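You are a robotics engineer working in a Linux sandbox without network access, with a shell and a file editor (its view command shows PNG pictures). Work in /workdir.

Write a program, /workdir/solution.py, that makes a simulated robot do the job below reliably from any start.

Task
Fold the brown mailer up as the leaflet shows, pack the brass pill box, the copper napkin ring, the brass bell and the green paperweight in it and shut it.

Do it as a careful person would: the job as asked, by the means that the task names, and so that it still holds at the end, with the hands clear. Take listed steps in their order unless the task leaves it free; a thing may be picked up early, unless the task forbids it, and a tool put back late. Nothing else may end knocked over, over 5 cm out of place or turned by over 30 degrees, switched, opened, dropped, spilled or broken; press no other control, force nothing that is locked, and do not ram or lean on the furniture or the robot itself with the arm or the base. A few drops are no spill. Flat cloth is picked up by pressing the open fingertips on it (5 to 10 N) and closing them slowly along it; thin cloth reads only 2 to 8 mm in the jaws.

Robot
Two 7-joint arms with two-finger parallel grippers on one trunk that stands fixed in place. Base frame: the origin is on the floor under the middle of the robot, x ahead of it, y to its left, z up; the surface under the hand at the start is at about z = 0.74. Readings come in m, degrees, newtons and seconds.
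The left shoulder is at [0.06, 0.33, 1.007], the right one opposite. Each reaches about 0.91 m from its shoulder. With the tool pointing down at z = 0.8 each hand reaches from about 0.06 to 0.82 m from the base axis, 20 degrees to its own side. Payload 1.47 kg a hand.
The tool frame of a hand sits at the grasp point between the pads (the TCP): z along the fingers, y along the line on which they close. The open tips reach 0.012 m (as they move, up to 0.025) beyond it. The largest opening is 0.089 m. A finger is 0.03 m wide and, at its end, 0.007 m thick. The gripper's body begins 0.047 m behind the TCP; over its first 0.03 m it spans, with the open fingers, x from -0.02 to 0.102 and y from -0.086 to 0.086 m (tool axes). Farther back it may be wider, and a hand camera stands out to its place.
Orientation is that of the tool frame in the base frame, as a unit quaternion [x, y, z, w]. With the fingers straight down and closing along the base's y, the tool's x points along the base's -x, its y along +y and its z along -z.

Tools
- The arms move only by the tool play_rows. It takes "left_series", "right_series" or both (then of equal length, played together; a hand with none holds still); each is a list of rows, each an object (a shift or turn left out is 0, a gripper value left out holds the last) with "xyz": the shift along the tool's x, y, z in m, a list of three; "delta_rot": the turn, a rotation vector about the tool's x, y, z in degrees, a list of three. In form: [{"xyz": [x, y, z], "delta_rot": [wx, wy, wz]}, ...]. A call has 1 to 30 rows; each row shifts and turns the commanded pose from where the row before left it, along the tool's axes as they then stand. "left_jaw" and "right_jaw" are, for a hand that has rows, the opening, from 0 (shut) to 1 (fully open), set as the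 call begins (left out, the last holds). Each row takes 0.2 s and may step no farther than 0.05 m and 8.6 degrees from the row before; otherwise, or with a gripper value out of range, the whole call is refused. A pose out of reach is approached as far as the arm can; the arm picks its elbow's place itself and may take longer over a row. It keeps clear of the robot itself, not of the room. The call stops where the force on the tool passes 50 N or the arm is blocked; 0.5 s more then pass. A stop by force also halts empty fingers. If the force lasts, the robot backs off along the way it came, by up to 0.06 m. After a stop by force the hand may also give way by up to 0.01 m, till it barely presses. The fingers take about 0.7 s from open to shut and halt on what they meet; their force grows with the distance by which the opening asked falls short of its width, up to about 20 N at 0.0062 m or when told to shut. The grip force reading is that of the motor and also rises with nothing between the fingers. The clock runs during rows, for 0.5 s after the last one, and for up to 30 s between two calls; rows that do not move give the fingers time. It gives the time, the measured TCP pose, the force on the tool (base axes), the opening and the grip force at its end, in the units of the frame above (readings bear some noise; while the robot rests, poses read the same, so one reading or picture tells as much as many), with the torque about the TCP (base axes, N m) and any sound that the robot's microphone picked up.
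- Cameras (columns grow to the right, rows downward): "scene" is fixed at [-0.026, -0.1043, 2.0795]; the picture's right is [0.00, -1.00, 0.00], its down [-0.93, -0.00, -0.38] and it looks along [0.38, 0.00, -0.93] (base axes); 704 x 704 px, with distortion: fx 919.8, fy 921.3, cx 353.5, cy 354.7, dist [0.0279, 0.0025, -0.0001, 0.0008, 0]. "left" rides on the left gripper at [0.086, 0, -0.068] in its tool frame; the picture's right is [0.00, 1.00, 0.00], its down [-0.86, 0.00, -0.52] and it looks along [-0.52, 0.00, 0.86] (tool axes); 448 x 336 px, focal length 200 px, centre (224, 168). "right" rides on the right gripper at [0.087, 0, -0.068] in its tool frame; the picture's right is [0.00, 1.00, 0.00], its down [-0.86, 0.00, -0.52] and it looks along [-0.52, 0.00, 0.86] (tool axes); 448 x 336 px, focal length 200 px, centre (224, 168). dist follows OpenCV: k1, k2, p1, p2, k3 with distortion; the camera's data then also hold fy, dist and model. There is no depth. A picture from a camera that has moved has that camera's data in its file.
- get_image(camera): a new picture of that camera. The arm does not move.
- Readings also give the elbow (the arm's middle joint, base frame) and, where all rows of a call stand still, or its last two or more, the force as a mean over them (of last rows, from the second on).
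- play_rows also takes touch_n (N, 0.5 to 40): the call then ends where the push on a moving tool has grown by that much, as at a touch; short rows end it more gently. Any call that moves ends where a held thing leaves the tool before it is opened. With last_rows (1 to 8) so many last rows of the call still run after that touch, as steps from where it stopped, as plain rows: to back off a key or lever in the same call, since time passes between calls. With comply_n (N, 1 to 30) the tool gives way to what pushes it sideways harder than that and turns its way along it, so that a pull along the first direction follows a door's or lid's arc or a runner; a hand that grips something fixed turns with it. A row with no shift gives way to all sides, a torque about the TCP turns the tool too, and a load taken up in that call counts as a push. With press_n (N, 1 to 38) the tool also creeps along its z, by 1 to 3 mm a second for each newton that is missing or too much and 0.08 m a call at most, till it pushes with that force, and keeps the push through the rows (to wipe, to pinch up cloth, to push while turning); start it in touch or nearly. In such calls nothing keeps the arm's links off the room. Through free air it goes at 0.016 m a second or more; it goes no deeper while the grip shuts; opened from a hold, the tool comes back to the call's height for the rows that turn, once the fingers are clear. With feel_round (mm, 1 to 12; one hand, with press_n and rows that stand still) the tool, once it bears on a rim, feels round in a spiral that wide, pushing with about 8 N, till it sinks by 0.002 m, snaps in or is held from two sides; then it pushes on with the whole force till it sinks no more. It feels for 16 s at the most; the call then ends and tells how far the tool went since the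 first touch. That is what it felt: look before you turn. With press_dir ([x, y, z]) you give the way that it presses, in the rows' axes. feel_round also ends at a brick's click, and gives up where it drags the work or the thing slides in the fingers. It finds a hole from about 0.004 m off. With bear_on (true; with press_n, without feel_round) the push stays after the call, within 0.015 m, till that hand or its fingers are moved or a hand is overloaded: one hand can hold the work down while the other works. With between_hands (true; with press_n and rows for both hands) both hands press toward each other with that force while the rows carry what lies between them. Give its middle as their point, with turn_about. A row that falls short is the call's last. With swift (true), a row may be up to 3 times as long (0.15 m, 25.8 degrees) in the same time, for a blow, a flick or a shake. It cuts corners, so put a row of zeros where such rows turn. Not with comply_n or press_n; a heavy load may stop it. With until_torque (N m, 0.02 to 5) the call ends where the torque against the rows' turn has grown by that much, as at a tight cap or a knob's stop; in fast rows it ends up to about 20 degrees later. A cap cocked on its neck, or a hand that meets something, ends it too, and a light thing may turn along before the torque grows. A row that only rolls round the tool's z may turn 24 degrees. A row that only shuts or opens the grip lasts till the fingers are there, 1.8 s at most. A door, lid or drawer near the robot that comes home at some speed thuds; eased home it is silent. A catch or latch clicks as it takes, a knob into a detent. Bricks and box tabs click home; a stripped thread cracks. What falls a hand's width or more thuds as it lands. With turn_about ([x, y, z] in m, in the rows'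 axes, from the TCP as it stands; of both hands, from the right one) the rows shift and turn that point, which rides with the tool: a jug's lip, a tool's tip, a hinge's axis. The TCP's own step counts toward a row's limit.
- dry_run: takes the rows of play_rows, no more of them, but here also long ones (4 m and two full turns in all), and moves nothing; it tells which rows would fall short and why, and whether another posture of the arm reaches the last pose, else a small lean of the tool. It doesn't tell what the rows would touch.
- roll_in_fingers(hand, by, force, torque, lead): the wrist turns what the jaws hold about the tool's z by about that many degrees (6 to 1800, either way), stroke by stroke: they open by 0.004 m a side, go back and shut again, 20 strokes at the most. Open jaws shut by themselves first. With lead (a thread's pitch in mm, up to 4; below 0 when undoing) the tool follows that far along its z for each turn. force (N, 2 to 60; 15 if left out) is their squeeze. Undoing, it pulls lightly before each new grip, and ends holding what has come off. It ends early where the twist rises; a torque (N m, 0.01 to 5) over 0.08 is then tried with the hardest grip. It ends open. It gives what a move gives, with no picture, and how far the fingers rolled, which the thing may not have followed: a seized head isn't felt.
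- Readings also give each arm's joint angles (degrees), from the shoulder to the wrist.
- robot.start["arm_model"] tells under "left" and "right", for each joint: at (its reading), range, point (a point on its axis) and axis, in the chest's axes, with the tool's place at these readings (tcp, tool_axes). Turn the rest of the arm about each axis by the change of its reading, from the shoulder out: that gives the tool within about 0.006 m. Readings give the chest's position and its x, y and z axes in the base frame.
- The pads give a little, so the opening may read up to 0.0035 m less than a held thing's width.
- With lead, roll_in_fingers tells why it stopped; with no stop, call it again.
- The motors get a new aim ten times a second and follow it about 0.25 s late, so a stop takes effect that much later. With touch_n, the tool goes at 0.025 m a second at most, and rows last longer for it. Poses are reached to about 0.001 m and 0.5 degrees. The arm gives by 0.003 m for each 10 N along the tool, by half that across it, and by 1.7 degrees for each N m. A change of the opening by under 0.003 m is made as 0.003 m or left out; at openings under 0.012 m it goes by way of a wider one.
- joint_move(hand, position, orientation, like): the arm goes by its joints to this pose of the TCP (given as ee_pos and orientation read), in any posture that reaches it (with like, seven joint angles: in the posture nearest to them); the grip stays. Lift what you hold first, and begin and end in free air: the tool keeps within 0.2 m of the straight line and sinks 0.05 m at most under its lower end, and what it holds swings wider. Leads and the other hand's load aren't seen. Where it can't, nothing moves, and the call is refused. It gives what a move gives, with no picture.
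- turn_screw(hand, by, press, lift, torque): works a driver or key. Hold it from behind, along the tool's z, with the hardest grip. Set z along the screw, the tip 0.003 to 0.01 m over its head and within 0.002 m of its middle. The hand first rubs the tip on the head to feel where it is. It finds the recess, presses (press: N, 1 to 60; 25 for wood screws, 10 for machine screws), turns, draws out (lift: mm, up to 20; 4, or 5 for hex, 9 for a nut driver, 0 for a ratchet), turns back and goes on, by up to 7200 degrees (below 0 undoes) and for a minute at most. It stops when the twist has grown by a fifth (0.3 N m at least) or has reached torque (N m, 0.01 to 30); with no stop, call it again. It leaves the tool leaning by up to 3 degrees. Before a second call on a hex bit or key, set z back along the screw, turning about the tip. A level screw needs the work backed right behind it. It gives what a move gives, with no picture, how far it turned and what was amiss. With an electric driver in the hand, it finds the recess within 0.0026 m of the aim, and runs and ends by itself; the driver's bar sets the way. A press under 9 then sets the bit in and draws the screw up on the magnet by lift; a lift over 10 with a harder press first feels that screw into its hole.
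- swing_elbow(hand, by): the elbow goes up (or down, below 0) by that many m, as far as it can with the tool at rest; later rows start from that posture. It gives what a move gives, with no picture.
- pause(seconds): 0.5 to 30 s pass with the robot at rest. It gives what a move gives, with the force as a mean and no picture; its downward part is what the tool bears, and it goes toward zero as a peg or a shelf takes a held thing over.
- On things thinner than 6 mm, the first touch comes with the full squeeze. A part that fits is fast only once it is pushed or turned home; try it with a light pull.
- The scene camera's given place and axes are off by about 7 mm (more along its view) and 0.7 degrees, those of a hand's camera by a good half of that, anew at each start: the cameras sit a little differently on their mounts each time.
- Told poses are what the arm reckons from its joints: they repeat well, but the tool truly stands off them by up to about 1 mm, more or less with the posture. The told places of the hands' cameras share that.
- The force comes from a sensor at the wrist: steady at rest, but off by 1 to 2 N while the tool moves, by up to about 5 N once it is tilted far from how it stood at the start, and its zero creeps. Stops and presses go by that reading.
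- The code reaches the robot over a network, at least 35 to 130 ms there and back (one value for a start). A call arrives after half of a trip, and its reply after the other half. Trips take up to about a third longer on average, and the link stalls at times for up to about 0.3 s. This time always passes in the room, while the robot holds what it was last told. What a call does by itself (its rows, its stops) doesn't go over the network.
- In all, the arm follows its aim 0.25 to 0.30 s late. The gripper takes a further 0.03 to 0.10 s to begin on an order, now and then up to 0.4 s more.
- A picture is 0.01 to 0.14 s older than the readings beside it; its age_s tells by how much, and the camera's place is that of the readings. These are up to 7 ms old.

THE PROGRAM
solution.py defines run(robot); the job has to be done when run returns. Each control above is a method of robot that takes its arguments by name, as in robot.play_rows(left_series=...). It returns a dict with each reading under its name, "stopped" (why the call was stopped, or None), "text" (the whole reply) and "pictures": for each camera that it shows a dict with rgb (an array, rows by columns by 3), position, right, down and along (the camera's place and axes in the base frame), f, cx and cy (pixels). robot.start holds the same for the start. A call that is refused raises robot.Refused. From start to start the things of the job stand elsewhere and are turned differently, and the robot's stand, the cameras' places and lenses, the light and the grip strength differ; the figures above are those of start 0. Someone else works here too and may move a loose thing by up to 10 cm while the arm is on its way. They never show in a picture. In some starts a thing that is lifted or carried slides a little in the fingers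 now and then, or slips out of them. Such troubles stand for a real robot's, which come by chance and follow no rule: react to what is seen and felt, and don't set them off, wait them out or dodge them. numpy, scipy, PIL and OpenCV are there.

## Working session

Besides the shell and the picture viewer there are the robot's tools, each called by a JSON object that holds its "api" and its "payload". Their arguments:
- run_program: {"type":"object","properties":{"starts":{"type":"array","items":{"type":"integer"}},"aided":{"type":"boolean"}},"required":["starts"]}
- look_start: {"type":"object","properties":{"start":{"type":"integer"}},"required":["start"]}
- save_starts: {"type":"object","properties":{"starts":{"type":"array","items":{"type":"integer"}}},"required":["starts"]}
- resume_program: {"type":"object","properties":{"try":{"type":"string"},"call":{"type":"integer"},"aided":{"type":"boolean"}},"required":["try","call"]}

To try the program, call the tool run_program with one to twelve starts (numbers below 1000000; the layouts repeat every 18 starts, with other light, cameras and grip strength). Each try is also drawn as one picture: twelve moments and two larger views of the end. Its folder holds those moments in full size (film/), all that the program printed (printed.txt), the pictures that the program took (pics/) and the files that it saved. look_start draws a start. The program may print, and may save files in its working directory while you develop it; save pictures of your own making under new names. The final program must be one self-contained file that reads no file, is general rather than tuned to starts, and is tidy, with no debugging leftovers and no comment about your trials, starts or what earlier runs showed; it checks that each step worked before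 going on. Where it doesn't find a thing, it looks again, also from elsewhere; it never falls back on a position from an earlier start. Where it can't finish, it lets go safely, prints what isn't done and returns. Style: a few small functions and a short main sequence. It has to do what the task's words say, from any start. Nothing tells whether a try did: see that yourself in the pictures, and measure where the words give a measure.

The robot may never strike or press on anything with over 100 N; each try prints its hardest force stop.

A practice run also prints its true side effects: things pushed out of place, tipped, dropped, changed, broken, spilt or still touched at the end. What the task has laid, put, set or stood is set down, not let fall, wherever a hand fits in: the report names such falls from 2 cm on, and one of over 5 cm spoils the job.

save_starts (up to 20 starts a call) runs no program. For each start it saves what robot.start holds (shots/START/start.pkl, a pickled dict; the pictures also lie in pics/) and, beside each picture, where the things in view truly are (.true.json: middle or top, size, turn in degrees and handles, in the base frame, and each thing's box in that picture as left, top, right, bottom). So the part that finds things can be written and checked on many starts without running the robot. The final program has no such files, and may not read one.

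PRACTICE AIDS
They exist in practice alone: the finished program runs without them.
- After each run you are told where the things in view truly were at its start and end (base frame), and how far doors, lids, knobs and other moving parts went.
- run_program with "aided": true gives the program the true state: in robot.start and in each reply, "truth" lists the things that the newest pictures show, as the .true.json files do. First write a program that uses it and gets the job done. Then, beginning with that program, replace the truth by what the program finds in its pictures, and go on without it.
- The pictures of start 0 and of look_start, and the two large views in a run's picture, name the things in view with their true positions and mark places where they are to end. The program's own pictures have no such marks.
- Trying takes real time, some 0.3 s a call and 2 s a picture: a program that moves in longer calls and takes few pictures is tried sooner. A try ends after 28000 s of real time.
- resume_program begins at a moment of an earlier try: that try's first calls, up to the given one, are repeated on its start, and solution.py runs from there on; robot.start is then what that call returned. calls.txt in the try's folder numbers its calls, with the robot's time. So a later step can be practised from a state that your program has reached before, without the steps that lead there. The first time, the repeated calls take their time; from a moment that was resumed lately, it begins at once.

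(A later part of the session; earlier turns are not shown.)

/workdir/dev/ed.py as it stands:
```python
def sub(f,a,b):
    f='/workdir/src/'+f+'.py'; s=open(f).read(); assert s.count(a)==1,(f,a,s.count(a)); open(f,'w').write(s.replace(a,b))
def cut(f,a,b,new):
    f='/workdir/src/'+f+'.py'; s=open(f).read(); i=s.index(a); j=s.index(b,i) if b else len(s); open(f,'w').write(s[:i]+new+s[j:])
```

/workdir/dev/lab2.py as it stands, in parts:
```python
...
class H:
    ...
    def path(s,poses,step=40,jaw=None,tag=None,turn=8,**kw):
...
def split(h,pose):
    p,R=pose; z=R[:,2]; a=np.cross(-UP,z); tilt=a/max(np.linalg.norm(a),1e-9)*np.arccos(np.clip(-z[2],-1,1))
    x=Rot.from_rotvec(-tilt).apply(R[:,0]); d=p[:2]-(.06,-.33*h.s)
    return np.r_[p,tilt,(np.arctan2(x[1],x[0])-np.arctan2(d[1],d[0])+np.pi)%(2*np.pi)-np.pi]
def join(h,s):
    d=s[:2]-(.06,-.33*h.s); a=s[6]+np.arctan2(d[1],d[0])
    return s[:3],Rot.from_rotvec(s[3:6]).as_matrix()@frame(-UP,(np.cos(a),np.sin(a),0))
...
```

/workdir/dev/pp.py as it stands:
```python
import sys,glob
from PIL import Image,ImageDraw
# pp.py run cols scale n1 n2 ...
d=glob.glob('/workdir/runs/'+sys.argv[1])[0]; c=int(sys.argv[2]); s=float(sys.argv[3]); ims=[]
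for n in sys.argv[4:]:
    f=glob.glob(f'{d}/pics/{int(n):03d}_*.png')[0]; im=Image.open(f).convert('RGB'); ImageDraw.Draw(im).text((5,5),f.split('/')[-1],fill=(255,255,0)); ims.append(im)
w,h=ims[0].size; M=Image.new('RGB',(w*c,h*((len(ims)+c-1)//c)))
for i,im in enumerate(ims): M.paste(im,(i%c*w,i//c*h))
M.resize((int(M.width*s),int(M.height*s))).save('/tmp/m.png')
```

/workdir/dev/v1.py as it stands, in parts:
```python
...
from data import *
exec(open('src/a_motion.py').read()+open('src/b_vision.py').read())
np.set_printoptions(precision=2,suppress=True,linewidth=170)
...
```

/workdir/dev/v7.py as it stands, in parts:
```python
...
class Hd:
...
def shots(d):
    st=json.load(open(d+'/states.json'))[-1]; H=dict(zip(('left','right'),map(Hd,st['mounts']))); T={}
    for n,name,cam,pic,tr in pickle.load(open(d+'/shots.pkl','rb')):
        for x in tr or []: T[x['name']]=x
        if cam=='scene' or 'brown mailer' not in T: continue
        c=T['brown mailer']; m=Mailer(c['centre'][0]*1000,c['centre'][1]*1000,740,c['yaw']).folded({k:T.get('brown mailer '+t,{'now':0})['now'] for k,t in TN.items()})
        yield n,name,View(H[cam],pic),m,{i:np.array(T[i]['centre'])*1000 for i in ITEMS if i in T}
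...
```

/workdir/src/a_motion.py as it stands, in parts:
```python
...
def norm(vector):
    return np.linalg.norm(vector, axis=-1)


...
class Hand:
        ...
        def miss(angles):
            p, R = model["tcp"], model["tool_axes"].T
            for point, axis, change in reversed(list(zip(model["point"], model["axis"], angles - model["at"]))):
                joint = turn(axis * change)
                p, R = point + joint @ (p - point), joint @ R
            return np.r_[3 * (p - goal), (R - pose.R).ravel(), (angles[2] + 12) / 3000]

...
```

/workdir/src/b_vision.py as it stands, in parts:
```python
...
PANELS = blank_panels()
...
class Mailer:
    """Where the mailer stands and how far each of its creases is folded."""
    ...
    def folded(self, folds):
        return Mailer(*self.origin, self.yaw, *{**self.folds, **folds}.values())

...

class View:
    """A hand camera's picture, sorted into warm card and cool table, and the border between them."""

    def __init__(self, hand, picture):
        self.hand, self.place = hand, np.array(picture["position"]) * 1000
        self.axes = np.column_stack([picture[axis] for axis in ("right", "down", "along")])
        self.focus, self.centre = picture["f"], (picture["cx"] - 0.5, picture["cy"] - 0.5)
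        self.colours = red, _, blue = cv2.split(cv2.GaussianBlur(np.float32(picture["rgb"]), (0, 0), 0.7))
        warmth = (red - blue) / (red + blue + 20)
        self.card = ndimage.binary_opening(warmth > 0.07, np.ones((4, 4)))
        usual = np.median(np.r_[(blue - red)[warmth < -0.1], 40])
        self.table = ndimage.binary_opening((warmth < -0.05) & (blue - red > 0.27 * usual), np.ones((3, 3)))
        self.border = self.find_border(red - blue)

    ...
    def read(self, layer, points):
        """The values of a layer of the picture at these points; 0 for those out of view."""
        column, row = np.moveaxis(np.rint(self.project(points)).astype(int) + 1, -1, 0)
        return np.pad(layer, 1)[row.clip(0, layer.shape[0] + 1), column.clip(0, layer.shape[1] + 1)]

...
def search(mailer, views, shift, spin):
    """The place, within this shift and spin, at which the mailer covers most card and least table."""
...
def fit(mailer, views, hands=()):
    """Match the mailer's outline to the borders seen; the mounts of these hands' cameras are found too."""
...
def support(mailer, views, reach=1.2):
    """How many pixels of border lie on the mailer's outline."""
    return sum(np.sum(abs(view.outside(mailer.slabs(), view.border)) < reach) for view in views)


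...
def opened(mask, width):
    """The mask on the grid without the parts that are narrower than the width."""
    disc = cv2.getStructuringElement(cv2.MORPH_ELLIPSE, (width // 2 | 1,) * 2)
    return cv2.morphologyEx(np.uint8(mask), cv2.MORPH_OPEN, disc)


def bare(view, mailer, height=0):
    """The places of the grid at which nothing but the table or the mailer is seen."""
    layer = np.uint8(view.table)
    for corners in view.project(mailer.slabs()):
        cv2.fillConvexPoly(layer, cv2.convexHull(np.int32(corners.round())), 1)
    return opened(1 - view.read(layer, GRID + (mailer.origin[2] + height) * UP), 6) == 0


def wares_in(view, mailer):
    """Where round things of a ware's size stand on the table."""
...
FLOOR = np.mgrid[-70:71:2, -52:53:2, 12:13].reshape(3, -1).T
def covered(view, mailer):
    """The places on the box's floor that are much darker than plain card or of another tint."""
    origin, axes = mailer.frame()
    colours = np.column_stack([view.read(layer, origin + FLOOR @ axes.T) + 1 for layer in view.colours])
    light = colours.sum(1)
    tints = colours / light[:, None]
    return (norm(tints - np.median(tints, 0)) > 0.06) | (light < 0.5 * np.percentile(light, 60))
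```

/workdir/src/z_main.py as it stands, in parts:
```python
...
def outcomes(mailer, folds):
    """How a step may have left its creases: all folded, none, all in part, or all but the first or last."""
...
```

View /tmp/m.png

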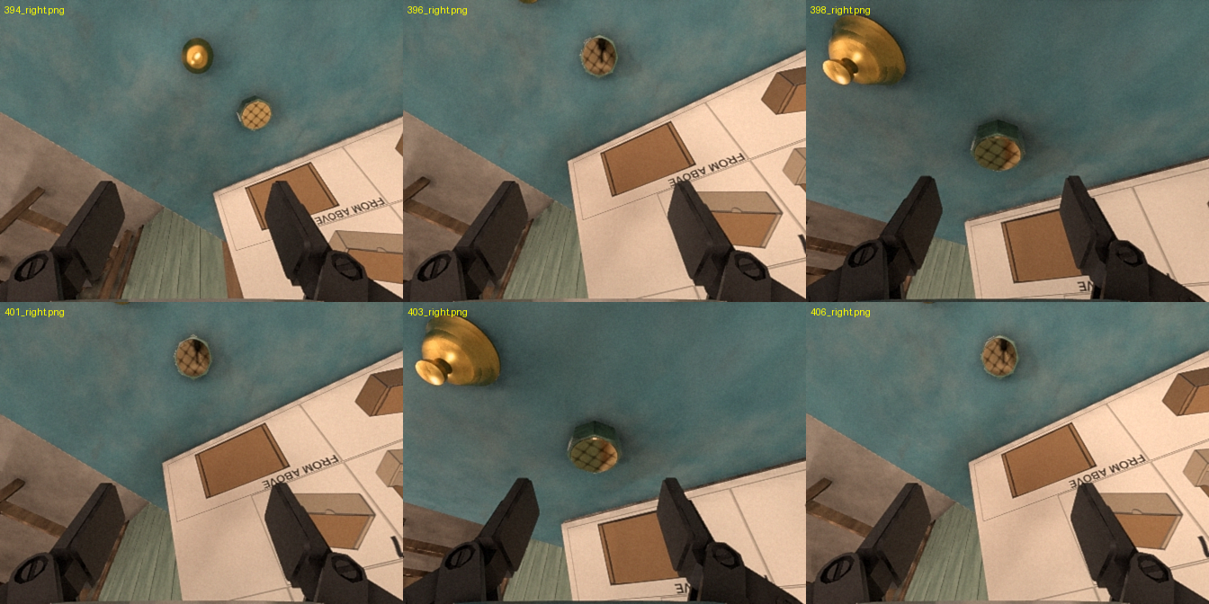

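```bash
cd /workdir && cat > dev/v11.py <<'E'
import sys; sys.path.insert(0,'dev')
from v7 import *
from PIL import Image
def load(run,n):
    f=glob.glob(f'runs/{run}/pics/{n:03d}_*.png')[0]; p=json.load(open(f[:-3]+'json')); p['rgb']=np.array(Image.open(f).convert('RGB')); return View(Hd(np.zeros(7)),p),p
if __name__=='__main__':
  m=Mailer(508,-8,740,-89).folded({k:90 for k in PANELS if 'wing' not in k and k not in('floor','lid','tuck')})
  rows=[]
  for n in (394,398,403):
    v,p=load('096_start38',n)
    gaps = ndimage.label(bare(v, m, 11))[0]
    solid = (gaps == 0) | (np.bincount(gaps.ravel())[gaps] < 300)
    _, blobs, sizes, _ = cv2.connectedComponentsWithStats(opened(solid, 26))
    print(n,wares_in(v,m),sizes.tolist())
    g=np.uint8(100*solid+150*opened(solid,26))[150:318,70:238]
    rows.append(np.hstack([p['rgb'],np.uint8(np.dstack([v.card,v.table,v.table]))*255,cv2.resize(np.dstack([g]*3),(336,336),interpolation=0)]))
  Image.fromarray(np.vstack(rows)).save('/tmp/m.png')
E
python3 dev/v11.py
```

```text
394 [array([ 621., -350.,  740.]), array([ 673., -338.,  740.])] [[38, 95, 199, 215, 24270], [0, 0, 650, 425, 249689], [100, 163, 59, 47, 1568], [138, 223, 25, 26, 501], [147, 253, 18, 17, 222]]
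398 [] [[47, 172, 171, 130, 11009], [0, 0, 650, 425, 265241]]
403 [] [[48, 173, 170, 127, 10751], [0, 0, 650, 425, 264495], [136, 221, 33, 46, 1004]]
```

View /tmp/m.png

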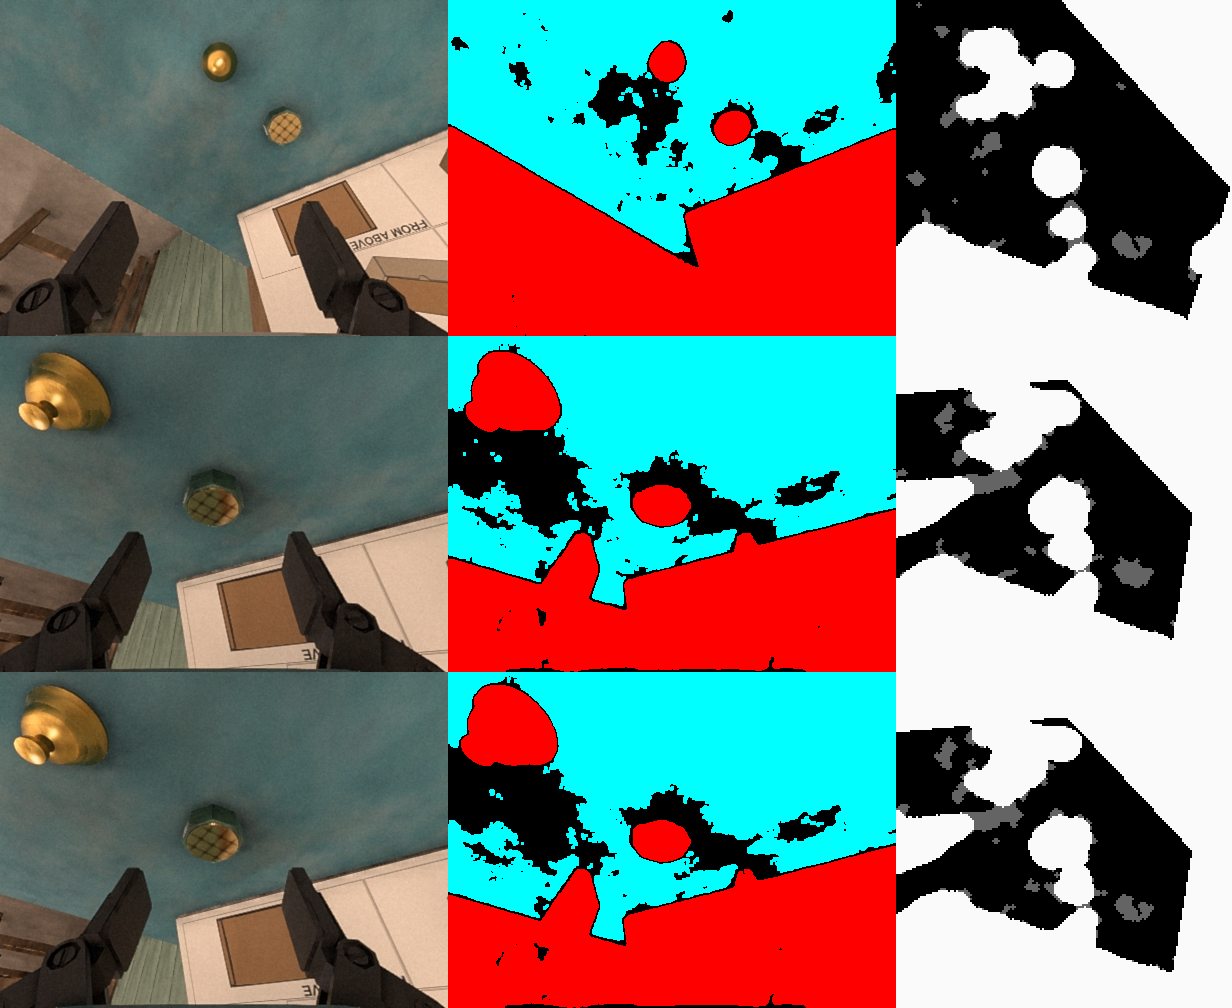

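```bash
cd /workdir && ls shots | tr '\n' ' '; cat > dev/v12.py <<'E'
import sys; sys.path.insert(0,'dev')
from v11 import *
np.set_printoptions(precision=2)
for d in sorted(glob.glob('runs/094*')+glob.glob('runs/096*')+glob.glob('runs/088*')):
    s=d[5:]
    for cam in('left','right'):
        A=[]
        for f in sorted(glob.glob(f'{d}/pics/*_{cam}.png'))[1:40]:
            rgb=cv2.GaussianBlur(np.float32(Image.open(f).convert('RGB')),(0,0),1.5)+1
            lr=np.log(rgb[...,0]/rgb[...,2]); lg=np.log(rgb[...,0]/rgb[...,1])
            t=(lr<-.1)&(lg<-.15)
            if t.mean()<.1: continue
            A.append([np.median(lr[t]),np.median(lg[t]),np.percentile(lr,10),t.mean()])
        A=np.array(A); s+='  r/b %s r/g %.2f p10 %s'%(np.percentile(A[:,0],[0,50,100]),np.median(A[:,1]),np.percentile(A[:,2],[0,50,100]))
    print(s)
E
python3 dev/v12.py
```

```text
0 1 10 11 12 13 14 15 16 17 2 3 4 5 6 7 8 9 088_start10  r/b [-0.51 -0.49 -0.46] r/g -0.41 p10 [-0.55 -0.53 -0.49]  r/b [-0.5  -0.48 -0.36] r/g -0.41 p10 [-0.54 -0.52 -0.32]
088_start11  r/b [-0.39 -0.38 -0.33] r/g -0.37 p10 [-0.44 -0.43 -0.39]  r/b [-0.35 -0.33 -0.25] r/g -0.34 p10 [-0.4  -0.37 -0.3 ]
088_start12  r/b [-0.46 -0.44 -0.41] r/g -0.39 p10 [-0.5  -0.48 -0.31]  r/b [-0.43 -0.39 -0.29] r/g -0.36 p10 [-0.47 -0.43 -0.33]
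088_start13  r/b [-0.47 -0.45 -0.4 ] r/g -0.39 p10 [-0.52 -0.51 -0.46]  r/b [-0.53 -0.51 -0.4 ] r/g -0.43 p10 [-0.59 -0.55 -0.48]
088_start14  r/b [-0.58 -0.55 -0.5 ] r/g -0.43 p10 [-0.63 -0.62 -0.55]  r/b [-0.55 -0.52 -0.48] r/g -0.40 p10 [-0.61 -0.58 -0.53]
088_start2  r/b [-0.51 -0.5  -0.47] r/g -0.42 p10 [-0.58 -0.55 -0.51]  r/b [-0.51 -0.49 -0.36] r/g -0.43 p10 [-0.57 -0.53 -0.23]
088_start8  r/b [-0.48 -0.45 -0.41] r/g -0.41 p10 [-0.52 -0.5  -0.46]  r/b [-0.43 -0.42 -0.21] r/g -0.39 p10 [-0.49 -0.47 -0.15]
094_start18  r/b [-0.45 -0.44 -0.38] r/g -0.38 p10 [-0.51 -0.48 -0.44]  r/b [-0.49 -0.46 -0.43] r/g -0.39 p10 [-0.54 -0.5  -0.47]
094_start19  r/b [-0.44 -0.44 -0.4 ] r/g -0.40 p10 [-0.49 -0.48 -0.4 ]  r/b [-0.36 -0.34 -0.31] r/g -0.34 p10 [-0.4  -0.38 -0.33]
094_start20  r/b [-0.52 -0.5  -0.45] r/g -0.41 p10 [-0.57 -0.55 -0.47]  r/b [-0.52 -0.49 -0.45] r/g -0.42 p10 [-0.56 -0.53 -0.49]
094_start21  r/b [-0.43 -0.42 -0.38] r/g -0.39 p10 [-0.5  -0.47 -0.42]  r/b [-0.36 -0.32 -0.28] r/g -0.35 p10 [-0.41 -0.37 -0.31]
094_start22  r/b [-0.44 -0.43 -0.39] r/g -0.35 p10 [-0.5  -0.48 -0.4 ]  r/b [-0.49 -0.45 -0.42] r/g -0.38 p10 [-0.53 -0.49 -0.43]
094_start28  r/b [-0.5  -0.48 -0.44] r/g -0.42 p10 [-0.56 -0.53 -0.49]  r/b [-0.42 -0.39 -0.36] r/g -0.36 p10 [-0.47 -0.43 -0.4 ]
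094_start33  r/b [-0.58 -0.54 -0.53] r/g -0.43 p10 [-0.64 -0.6  -0.57]  r/b [-0.58 -0.55 -0.5 ] r/g -0.46 p10 [-0.63 -0.59 -0.55]
094_start34  r/b [-0.47 -0.46 -0.44] r/g -0.39 p10 [-0.52 -0.49 -0.43]  r/b [-0.42 -0.4  -0.38] r/g -0.35 p10 [-0.47 -0.44 -0.39]
094_start35  r/b [-0.47 -0.44 -0.41] r/g -0.40 p10 [-0.53 -0.5  -0.42]  r/b [-0.44 -0.42 -0.39] r/g -0.38 p10 [-0.52 -0.47 -0.42]
096_start36  r/b [-0.54 -0.53 -0.5 ] r/g -0.44 p10 [-0.61 -0.59 -0.53]  r/b [-0.56 -0.53 -0.5 ] r/g -0.43 p10 [-0.61 -0.58 -0.53]
096_start37  r/b [-0.53 -0.51 -0.48] r/g -0.40 p10 [-0.6  -0.57 -0.53]  r/b [-0.56 -0.54 -0.49] r/g -0.42 p10 [-0.6  -0.58 -0.52]
096_start38  r/b [-0.61 -0.59 -0.57] r/g -0.49 p10 [-0.66 -0.64 -0.61]  r/b [-0.23 -0.21 -0.18] r/g -0.25 p10 [-0.26 -0.24 -0.21]
096_start39  r/b [-0.47 -0.45 -0.41] r/g -0.40 p10 [-0.52 -0.5  -0.46]  r/b [-0.38 -0.36 -0.34] r/g -0.36 p10 [-0.43 -0.41 -0.37]
096_start40  r/b [-0.55 -0.53 -0.49] r/g -0.42 p10 [-0.6  -0.58 -0.51]  r/b [-0.52 -0.49 -0.48] r/g -0.41 p10 [-0.58 -0.53 -0.51]
096_start41  r/b [-0.46 -0.45 -0.42] r/g -0.39 p10 [-0.53 -0.5  -0.45]  r/b [-0.48 -0.43 -0.4 ] r/g -0.39 p10 [-0.53 -0.48 -0.43]
096_start42  r/b [-0.54 -0.52 -0.49] r/g -0.42 p10 [-0.59 -0.56 -0.54]  r/b [-0.66 -0.63 -0.58] r/g -0.49 p10 [-0.7  -0.68 -0.64]
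096_start43  r/b [-0.6  -0.58 -0.54] r/g -0.44 p10 [-0.67 -0.63 -0.57]  r/b [-0.53 -0.49 -0.46] r/g -0.39 p10 [-0.59 -0.53 -0.48]
096_start44  r/b [-0.47 -0.45 -0.4 ] r/g -0.42 p10 [-0.54 -0.51 -0.46]  r/b [-0.49 -0.46 -0.44] r/g -0.40 p10 [-0.54 -0.52 -0.47]
096_start45  r/b [-0.44 -0.41 -0.37] r/g -0.38 p10 [-0.5  -0.47 -0.39]  r/b [-0.48 -0.46 -0.42] r/g -0.43 p10 [-0.53 -0.5  -0.45]
096_start46  r/b [-0.45 -0.41 -0.38] r/g -0.38 p10 [-0.49 -0.47 -0.39]  r/b [-0.46 -0.45 -0.42] r/g -0.39 p10 [-0.52 -0.49 -0.46]
096_start47  r/b [-0.5  -0.49 -0.45] r/g -0.40 p10 [-0.55 -0.54 -0.5 ]  r/b [-0.45 -0.43 -0.42] r/g -0.37 p10 [-0.5  -0.46 -0.45]
```

```bash
cd /workdir && cat > dev/v13.py <<'E'
import sys; sys.path.insert(0,'dev')
from v7 import *
from multiprocessing import Pool
def one(d):
    tp=0; fp=[]; E=[]; miss=[]
    for n,name,v,m,T in shots(d):
        if name=='peek' or len(T)<4 or (n>30 and name=='look_from'): continue
        W=wares_in(v,m); e=[min(norm((w-t)[:2]) for t in T.values()) for w in W]
        tp+=sum(x<30 for x in e); fp+=[(n,w[:2].round().tolist()) for w,x in zip(W,e) if x>=30]
        if name=='sight' and W: E.append(e[np.argmin([norm(w-v.place) for w in W])])
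        if name!='look_from' and not W: miss.append(n)
    return '%s tp %d sight err %.1f/%.1f miss %s fp %s'%(d[5:],tp,np.median(E),max(E),miss,fp)
with Pool(4) as p: print('\n'.join(p.map(one,sorted(glob.glob('runs/094*')+glob.glob('runs/088*')))))
E
python3 dev/v13.py; PYTHONPATH=dev python3 - <<'E'
from ed import *
sub('b_vision','''        self.colours = red, _, blue = cv2.split(cv2.GaussianBlur(np.float32(picture["rgb"]), (0, 0), 0.7))
''','''        self.colours = red, _, blue = balanced(picture["rgb"])
''')
sub('b_vision','''class View:''','''def balanced(rgb):
    """A picture's three layers, with the camera's colour cast taken out by the teal of the table."""
    red, green, blue = cv2.split(cv2.GaussianBlur(np.float32(rgb), (0, 0), 0.7) + 1)
    teal = (green > 1.13 * red) & (blue > 1.05 * red)
    return red * np.median(np.r_[(blue / red)[teal] / 1.58, 1]), green, blue


class View:''')
sub('b_vision','view.read(layer, origin + FLOOR @ axes.T) + 1 for','view.read(layer, origin + FLOOR @ axes.T) + 1 for')
E
echo; python3 dev/v13.py; python3 dev/v11.py
```

```text
088_start10 tp 42 sight err 1.6/2.1 miss [] fp []
088_start11 tp 36 sight err 1.1/1.8 miss [] fp []
088_start12 tp 27 sight err 1.5/1.7 miss [] fp []
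088_start13 tp 38 sight err 1.1/2.6 miss [] fp []
088_start14 tp 38 sight err 0.7/2.6 miss [] fp [(322, [530.0, -630.0]), (327, [531.0, -630.0])]
088_start2 tp 76 sight err 0.7/4.9 miss [] fp []
088_start8 tp 42 sight err 1.3/2.5 miss [] fp [(363, [406.0, -625.0]), (392, [568.0, -626.0])]
094_start18 tp 36 sight err 1.3/2.9 miss [] fp [(28, [493.0, -621.0]), (365, [548.0, -635.0])]
094_start19 tp 42 sight err 1.1/1.8 miss [] fp []
094_start20 tp 44 sight err 1.2/1.8 miss [] fp []
094_start21 tp 41 sight err 1.3/1.9 miss [] fp [(20, [560.0, 408.0]), (25, [559.0, 405.0])]
094_start22 tp 38 sight err 1.0/2.2 miss [] fp []
094_start28 tp 37 sight err 1.7/2.1 miss [] fp []
094_start33 tp 41 sight err 1.0/1.3 miss [] fp []
094_start34 tp 44 sight err 1.3/1.9 miss [] fp []
094_start35 tp 37 sight err 1.8/2.7 miss [] fp []

088_start10 tp 42 sight err 1.6/2.1 miss [] fp []
088_start11 tp 36 sight err 1.2/2.1 miss [] fp []
088_start12 tp 27 sight err 1.3/1.5 miss [] fp []
088_start13 tp 38 sight err 1.1/2.6 miss [] fp []
088_start14 tp 38 sight err 0.6/2.3 miss [] fp [(322, [530.0, -630.0]), (327, [531.0, -629.0])]
088_start2 tp 76 sight err 0.6/5.3 miss [] fp []
088_start8 tp 43 sight err 1.3/2.5 miss [] fp [(363, [406.0, -625.0]), (392, [568.0, -626.0])]
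094_start18 tp 36 sight err 1.3/2.8 miss [] fp [(28, [493.0, -621.0]), (365, [548.0, -635.0])]
094_start19 tp 42 sight err 1.1/1.9 miss [] fp []
094_start20 tp 43 sight err 1.2/1.8 miss [] fp []
094_start21 tp 42 sight err 1.3/2.2 miss [] fp []
094_start22 tp 38 sight err 1.0/2.2 miss [] fp []
094_start28 tp 38 sight err 1.7/2.1 miss [] fp [(393, [782.0, -630.0])]
094_start33 tp 40 sight err 1.0/1.5 miss [] fp []
094_start34 tp 44 sight err 1.3/2.2 miss [] fp []
094_start35 tp 38 sight err 1.8/2.7 miss [] fp []
394 [array([ 518., -352.,  740.]), array([ 622., -352.,  740.])] [[36, 95, 201, 224, 27389], [0, 0, 650, 425, 248228], [140, 176, 18, 18, 253], [139, 225, 21, 23, 380]]
398 [array([ 520., -348.,  740.]), array([ 620., -352.,  740.])] [[43, 172, 175, 131, 13887], [0, 0, 650, 425, 261618], [141, 177, 21, 18, 288], [137, 223, 25, 25, 457]]
403 [array([ 520., -347.,  740.]), array([ 620., -352.,  740.])] [[43, 173, 175, 129, 13662], [0, 0, 650, 425, 261853], [141, 177, 21, 18, 285], [137, 223, 25, 25, 450]]
```

View /tmp/m.png

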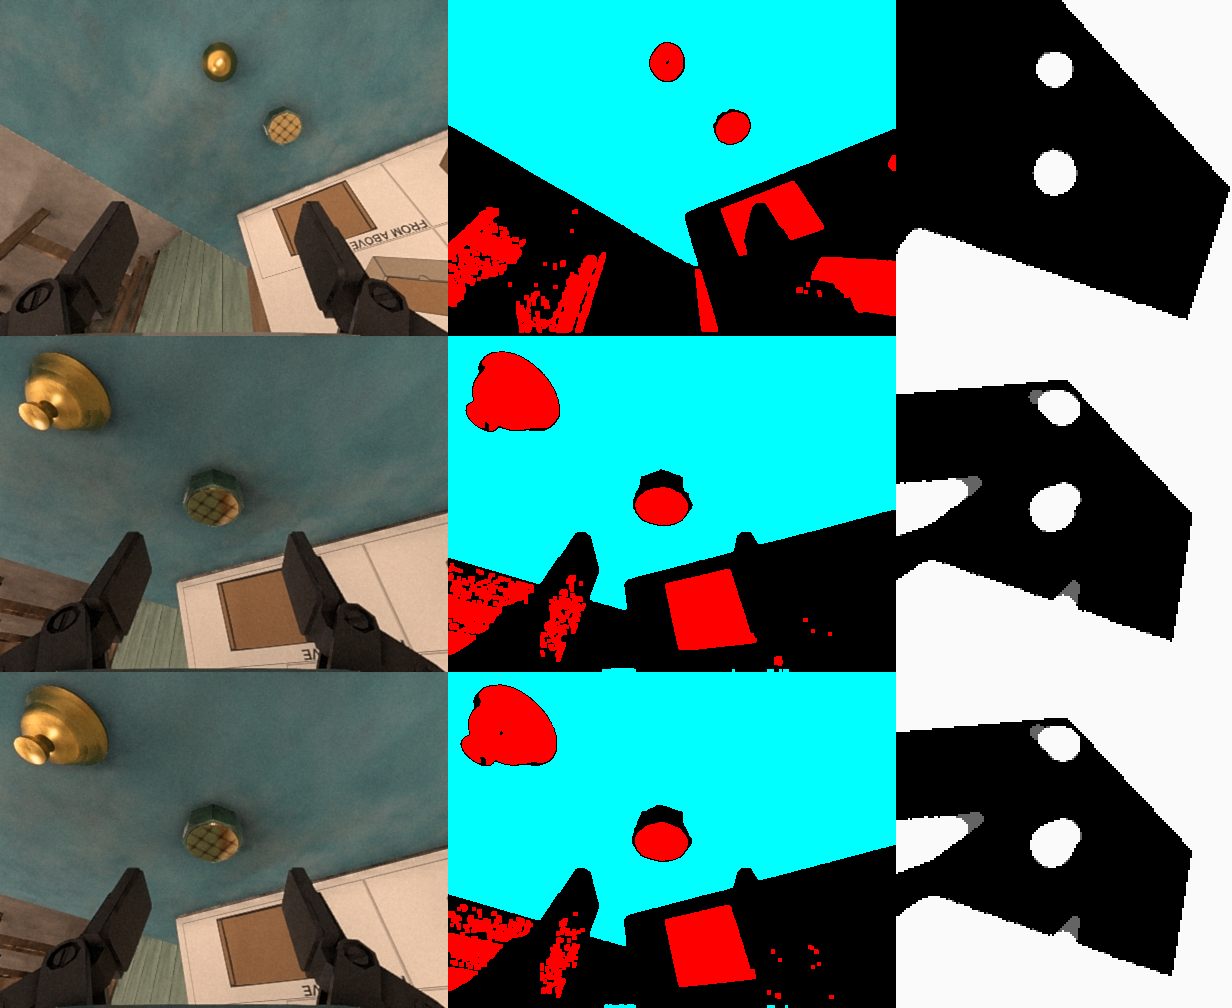

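```bash
cd /workdir && ls runs/096_start42/pics | grep png | awk -F_ '$1>350' | sed 's/.png//;s/eft//;s/ight//' | tr '\n' ' '
```

```text
351_l 352_r 355_r 357_r 376_l 377_r 381_l 382_r 385_l 388_l 403_l 404_r 408_l 409_r 413_l 415_l 431_l 432_r 436_l 437_r 440_r 442_r 460_l 461_r 465_l 466_r 470_l 471_r 475_l 476_r 481_l 482_r 485_r 487_r 503_l 504_r 516_l 517_r 529_l 530_r 535_l 536_r 540_l 541_r 545_l 546_r 550_l 551_r 555_l 556_r 560_l 561_r 565_l 566_r 579_l 580_r 584_l 585_r 604_l 605_r 609_l 610_r 629_l 630_r 634_l 635_r 652_l 653_r 657_l 658_r 682_l 683_r 687_l 688_r 
```

```bash
cd /workdir && python3 - <<'E'
import glob
from PIL import Image,ImageDraw
ns=[376,377,403,404,431,432,460,461,503,504,529,530,560,561,684-2,683]
M=Image.new('RGB',(4*300,4*270))
for i,n in enumerate(ns):
    f=glob.glob(f'runs/096_start42/pics/{n}_*.png')[0]; im=Image.open(f).convert('RGB')
    x=170 if 'left' in f else 80
    im=im.crop((x,130,x+200,310)).resize((300,270),Image.BICUBIC); ImageDraw.Draw(im).text((5,5),str(n),fill=(255,255,0)); M.paste(im,(i%4*300,i//4*270))
M.save('/tmp/m.png')
E
```

```text
(no output)
```

View /tmp/m.png

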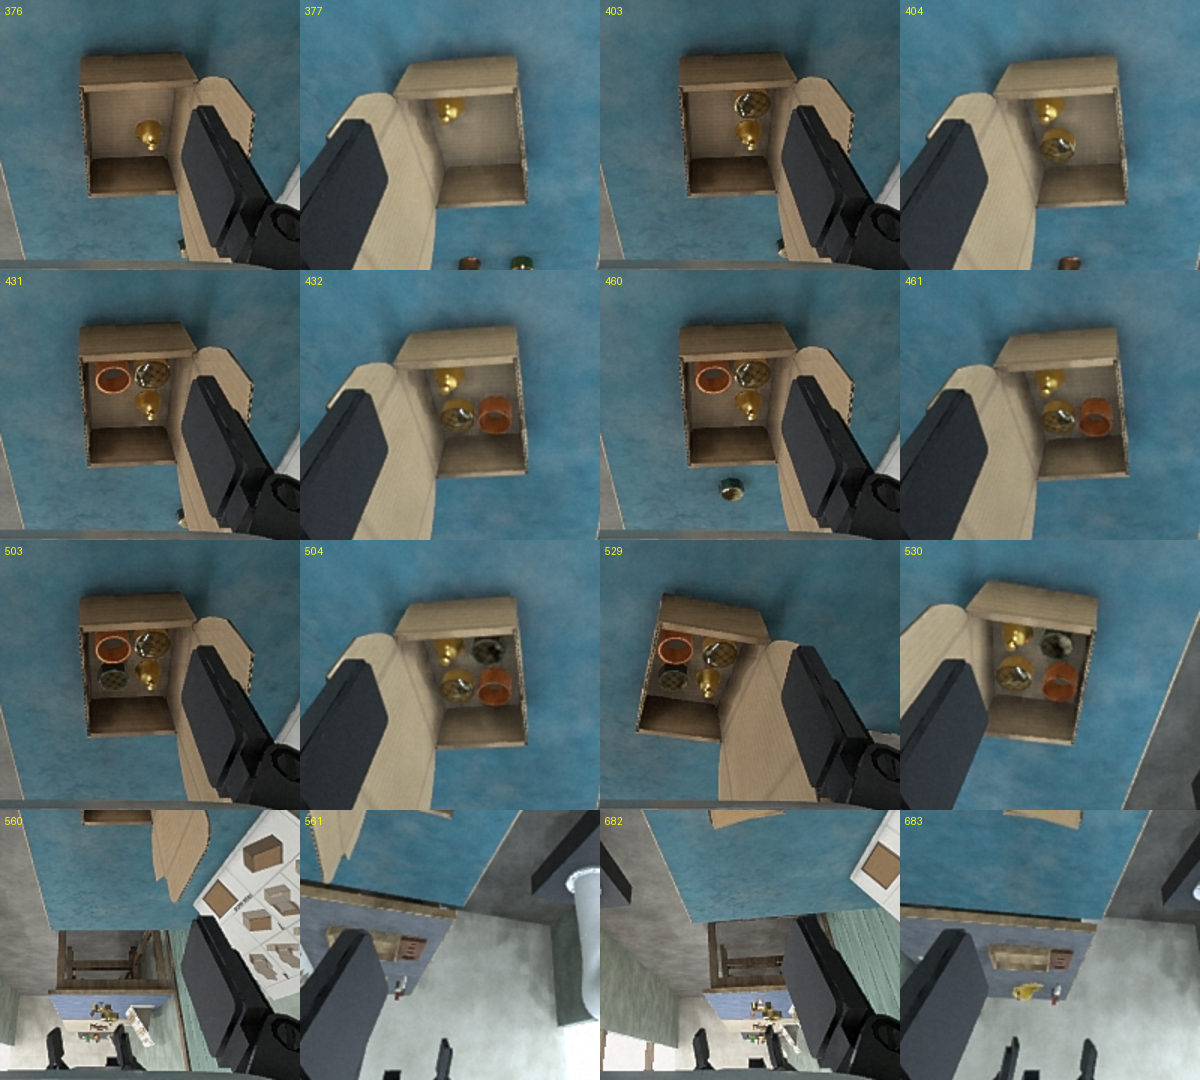

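```bash
cd /workdir && cat > dev/v14.py <<'E'
import sys; sys.path.insert(0,'dev')
from v11 import *
m0=Mailer(505,4,740,-89).folded({k:90 for k in PANELS if k not in('floor','lid','tuck')}).folded({'tuck':47})
for run in('096_start42','096_start46','096_start36','096_start43'):
  ns=sorted(int(f.split('/')[-1][:3]) for f in glob.glob(f'runs/{run}/pics/*.png'))[-4:]
  views=[load(run,n)[0] for n in ns]
  H={'left':Hd(np.zeros(7)),'right':Hd(np.zeros(7))}
  S=[load(run,n)[0] for n in (4,5,10,11,16,17,22,23)]
  for i,v in enumerate(S+views): v.hand=H[('left','right')[i%2]]
  fit(search(Mailer(500,0,740,-90),S[-2:],200,180),S,list(H.values()))
  for g in [*outcomes(m0,{'lid':90,'tuck':90}),m0.folded({'lid':78,'tuck':90}),m0.folded({'lid':72,'tuck':81})]:
    f=fit(fit(search(g,views[-2:],40,18),views).folded(g.folds),views)
    print(run,g.folds['lid'],g.folds['tuck'],'->%.0f %.0f'%(f.folds['lid'],f.folds['tuck']),support(f,views),support(f,views,12))
E
python3 dev/v14.py; python3 dev/pp.py 096_start42 2 1 682 683 687 688
```

```text
096_start42 90 90 ->90 90 1539 1672
096_start42 0.0 47 ->0 47 1295 1646
096_start42 49.50000000000001 47 ->29 67 1423 1614
096_start42 0.0 90 ->0 69 1201 1620
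096_start42 90 47 ->83 35 1169 1672
096_start42 78 90 ->78 96 1669 1672
096_start42 72 81 ->78 96 1669 1672Traceback (most recent call last):
  File "/workdir/dev/v14.py", line 8, in <module>
    S=[load(run,n)[0] for n in (4,5,10,11,16,17,22,23)]
       ~~~~^^^^^^^
  File "/workdir/dev/v11.py", line 5, in load
    f=glob.glob(f'runs/{run}/pics/{n:03d}_*.png')[0]; p=json.load(open(f[:-3]+'json')); p['rgb']=np.array(Image.open(f).convert('RGB')); return View(Hd(np.zeros(7)),p),p
      ~~~~~~~~~~~~~~~~~~~~~~~~~~~~~~~~~~~~~~~~~~~^^^
IndexError: list index out of range
```

View /tmp/m.png

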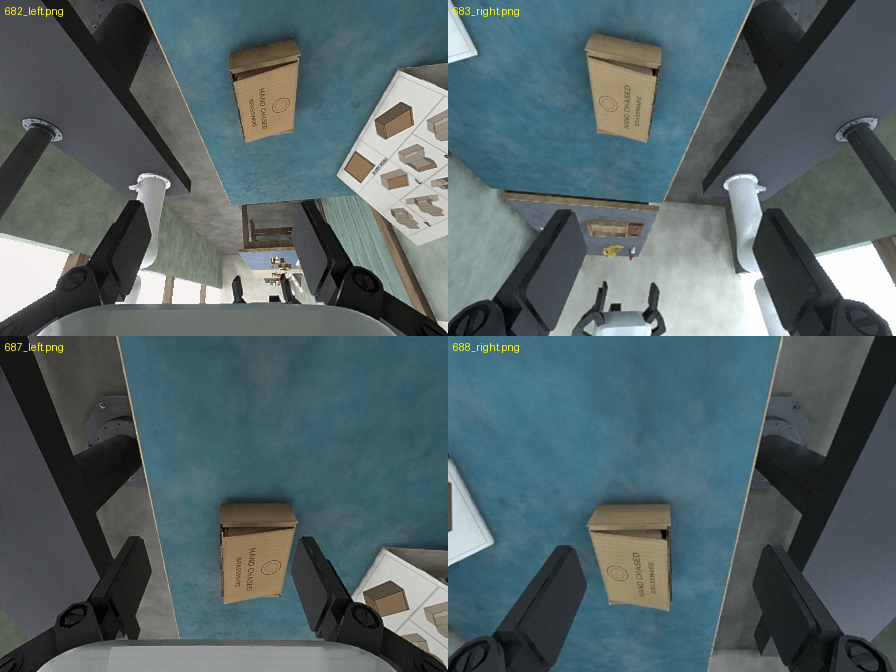

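```bash
cd /workdir && sed -i "s/for n in (4,5,10,11,16,17,22,23)\]/for n in sorted(int(f.split('\/')[-1][:3]) for f in glob.glob(f'runs\/{run}\/pics\/*.png'))[3:11]]/; s/for g in \[.*\]:/for g in [m0.folded({'lid':90,'tuck':90}),m0.folded({'lid':72,'tuck':81})]:/; s/for run in(.*/for run in ['096_start%d'%i for i in (36,37,39,40,41,43,44,45,46,47)]:/" dev/v14.py && python3 dev/v14.py | paste - -
```

```text
096_start36 90 90 ->90 90 1592 1594	096_start36 72 81 ->84 91 1592 1594
096_start37 90 90 ->90 90 1602 1602	096_start37 72 81 ->85 90 1601 1602
096_start39 90 90 ->90 90 1763 1767	096_start39 72 81 ->84 91 1763 1767
096_start40 90 90 ->90 90 1608 1608	096_start40 72 81 ->84 87 1480 1608
096_start41 90 90 ->90 90 1762 1762	096_start41 72 81 ->84 85 1496 1762
096_start43 90 90 ->90 90 1652 1653	096_start43 72 81 ->74 77 1180 1653
096_start44 90 90 ->90 90 1715 1715	096_start44 72 81 ->82 93 1689 1715
096_start45 90 90 ->90 90 1757 1768	096_start45 72 81 ->84 91 1752 1768
096_start46 90 90 ->90 90 1687 1694	096_start46 72 81 ->82 70 1308 1694
096_start47 90 90 ->90 90 1642 1642	096_start47 72 81 ->85 91 1642 1642
```

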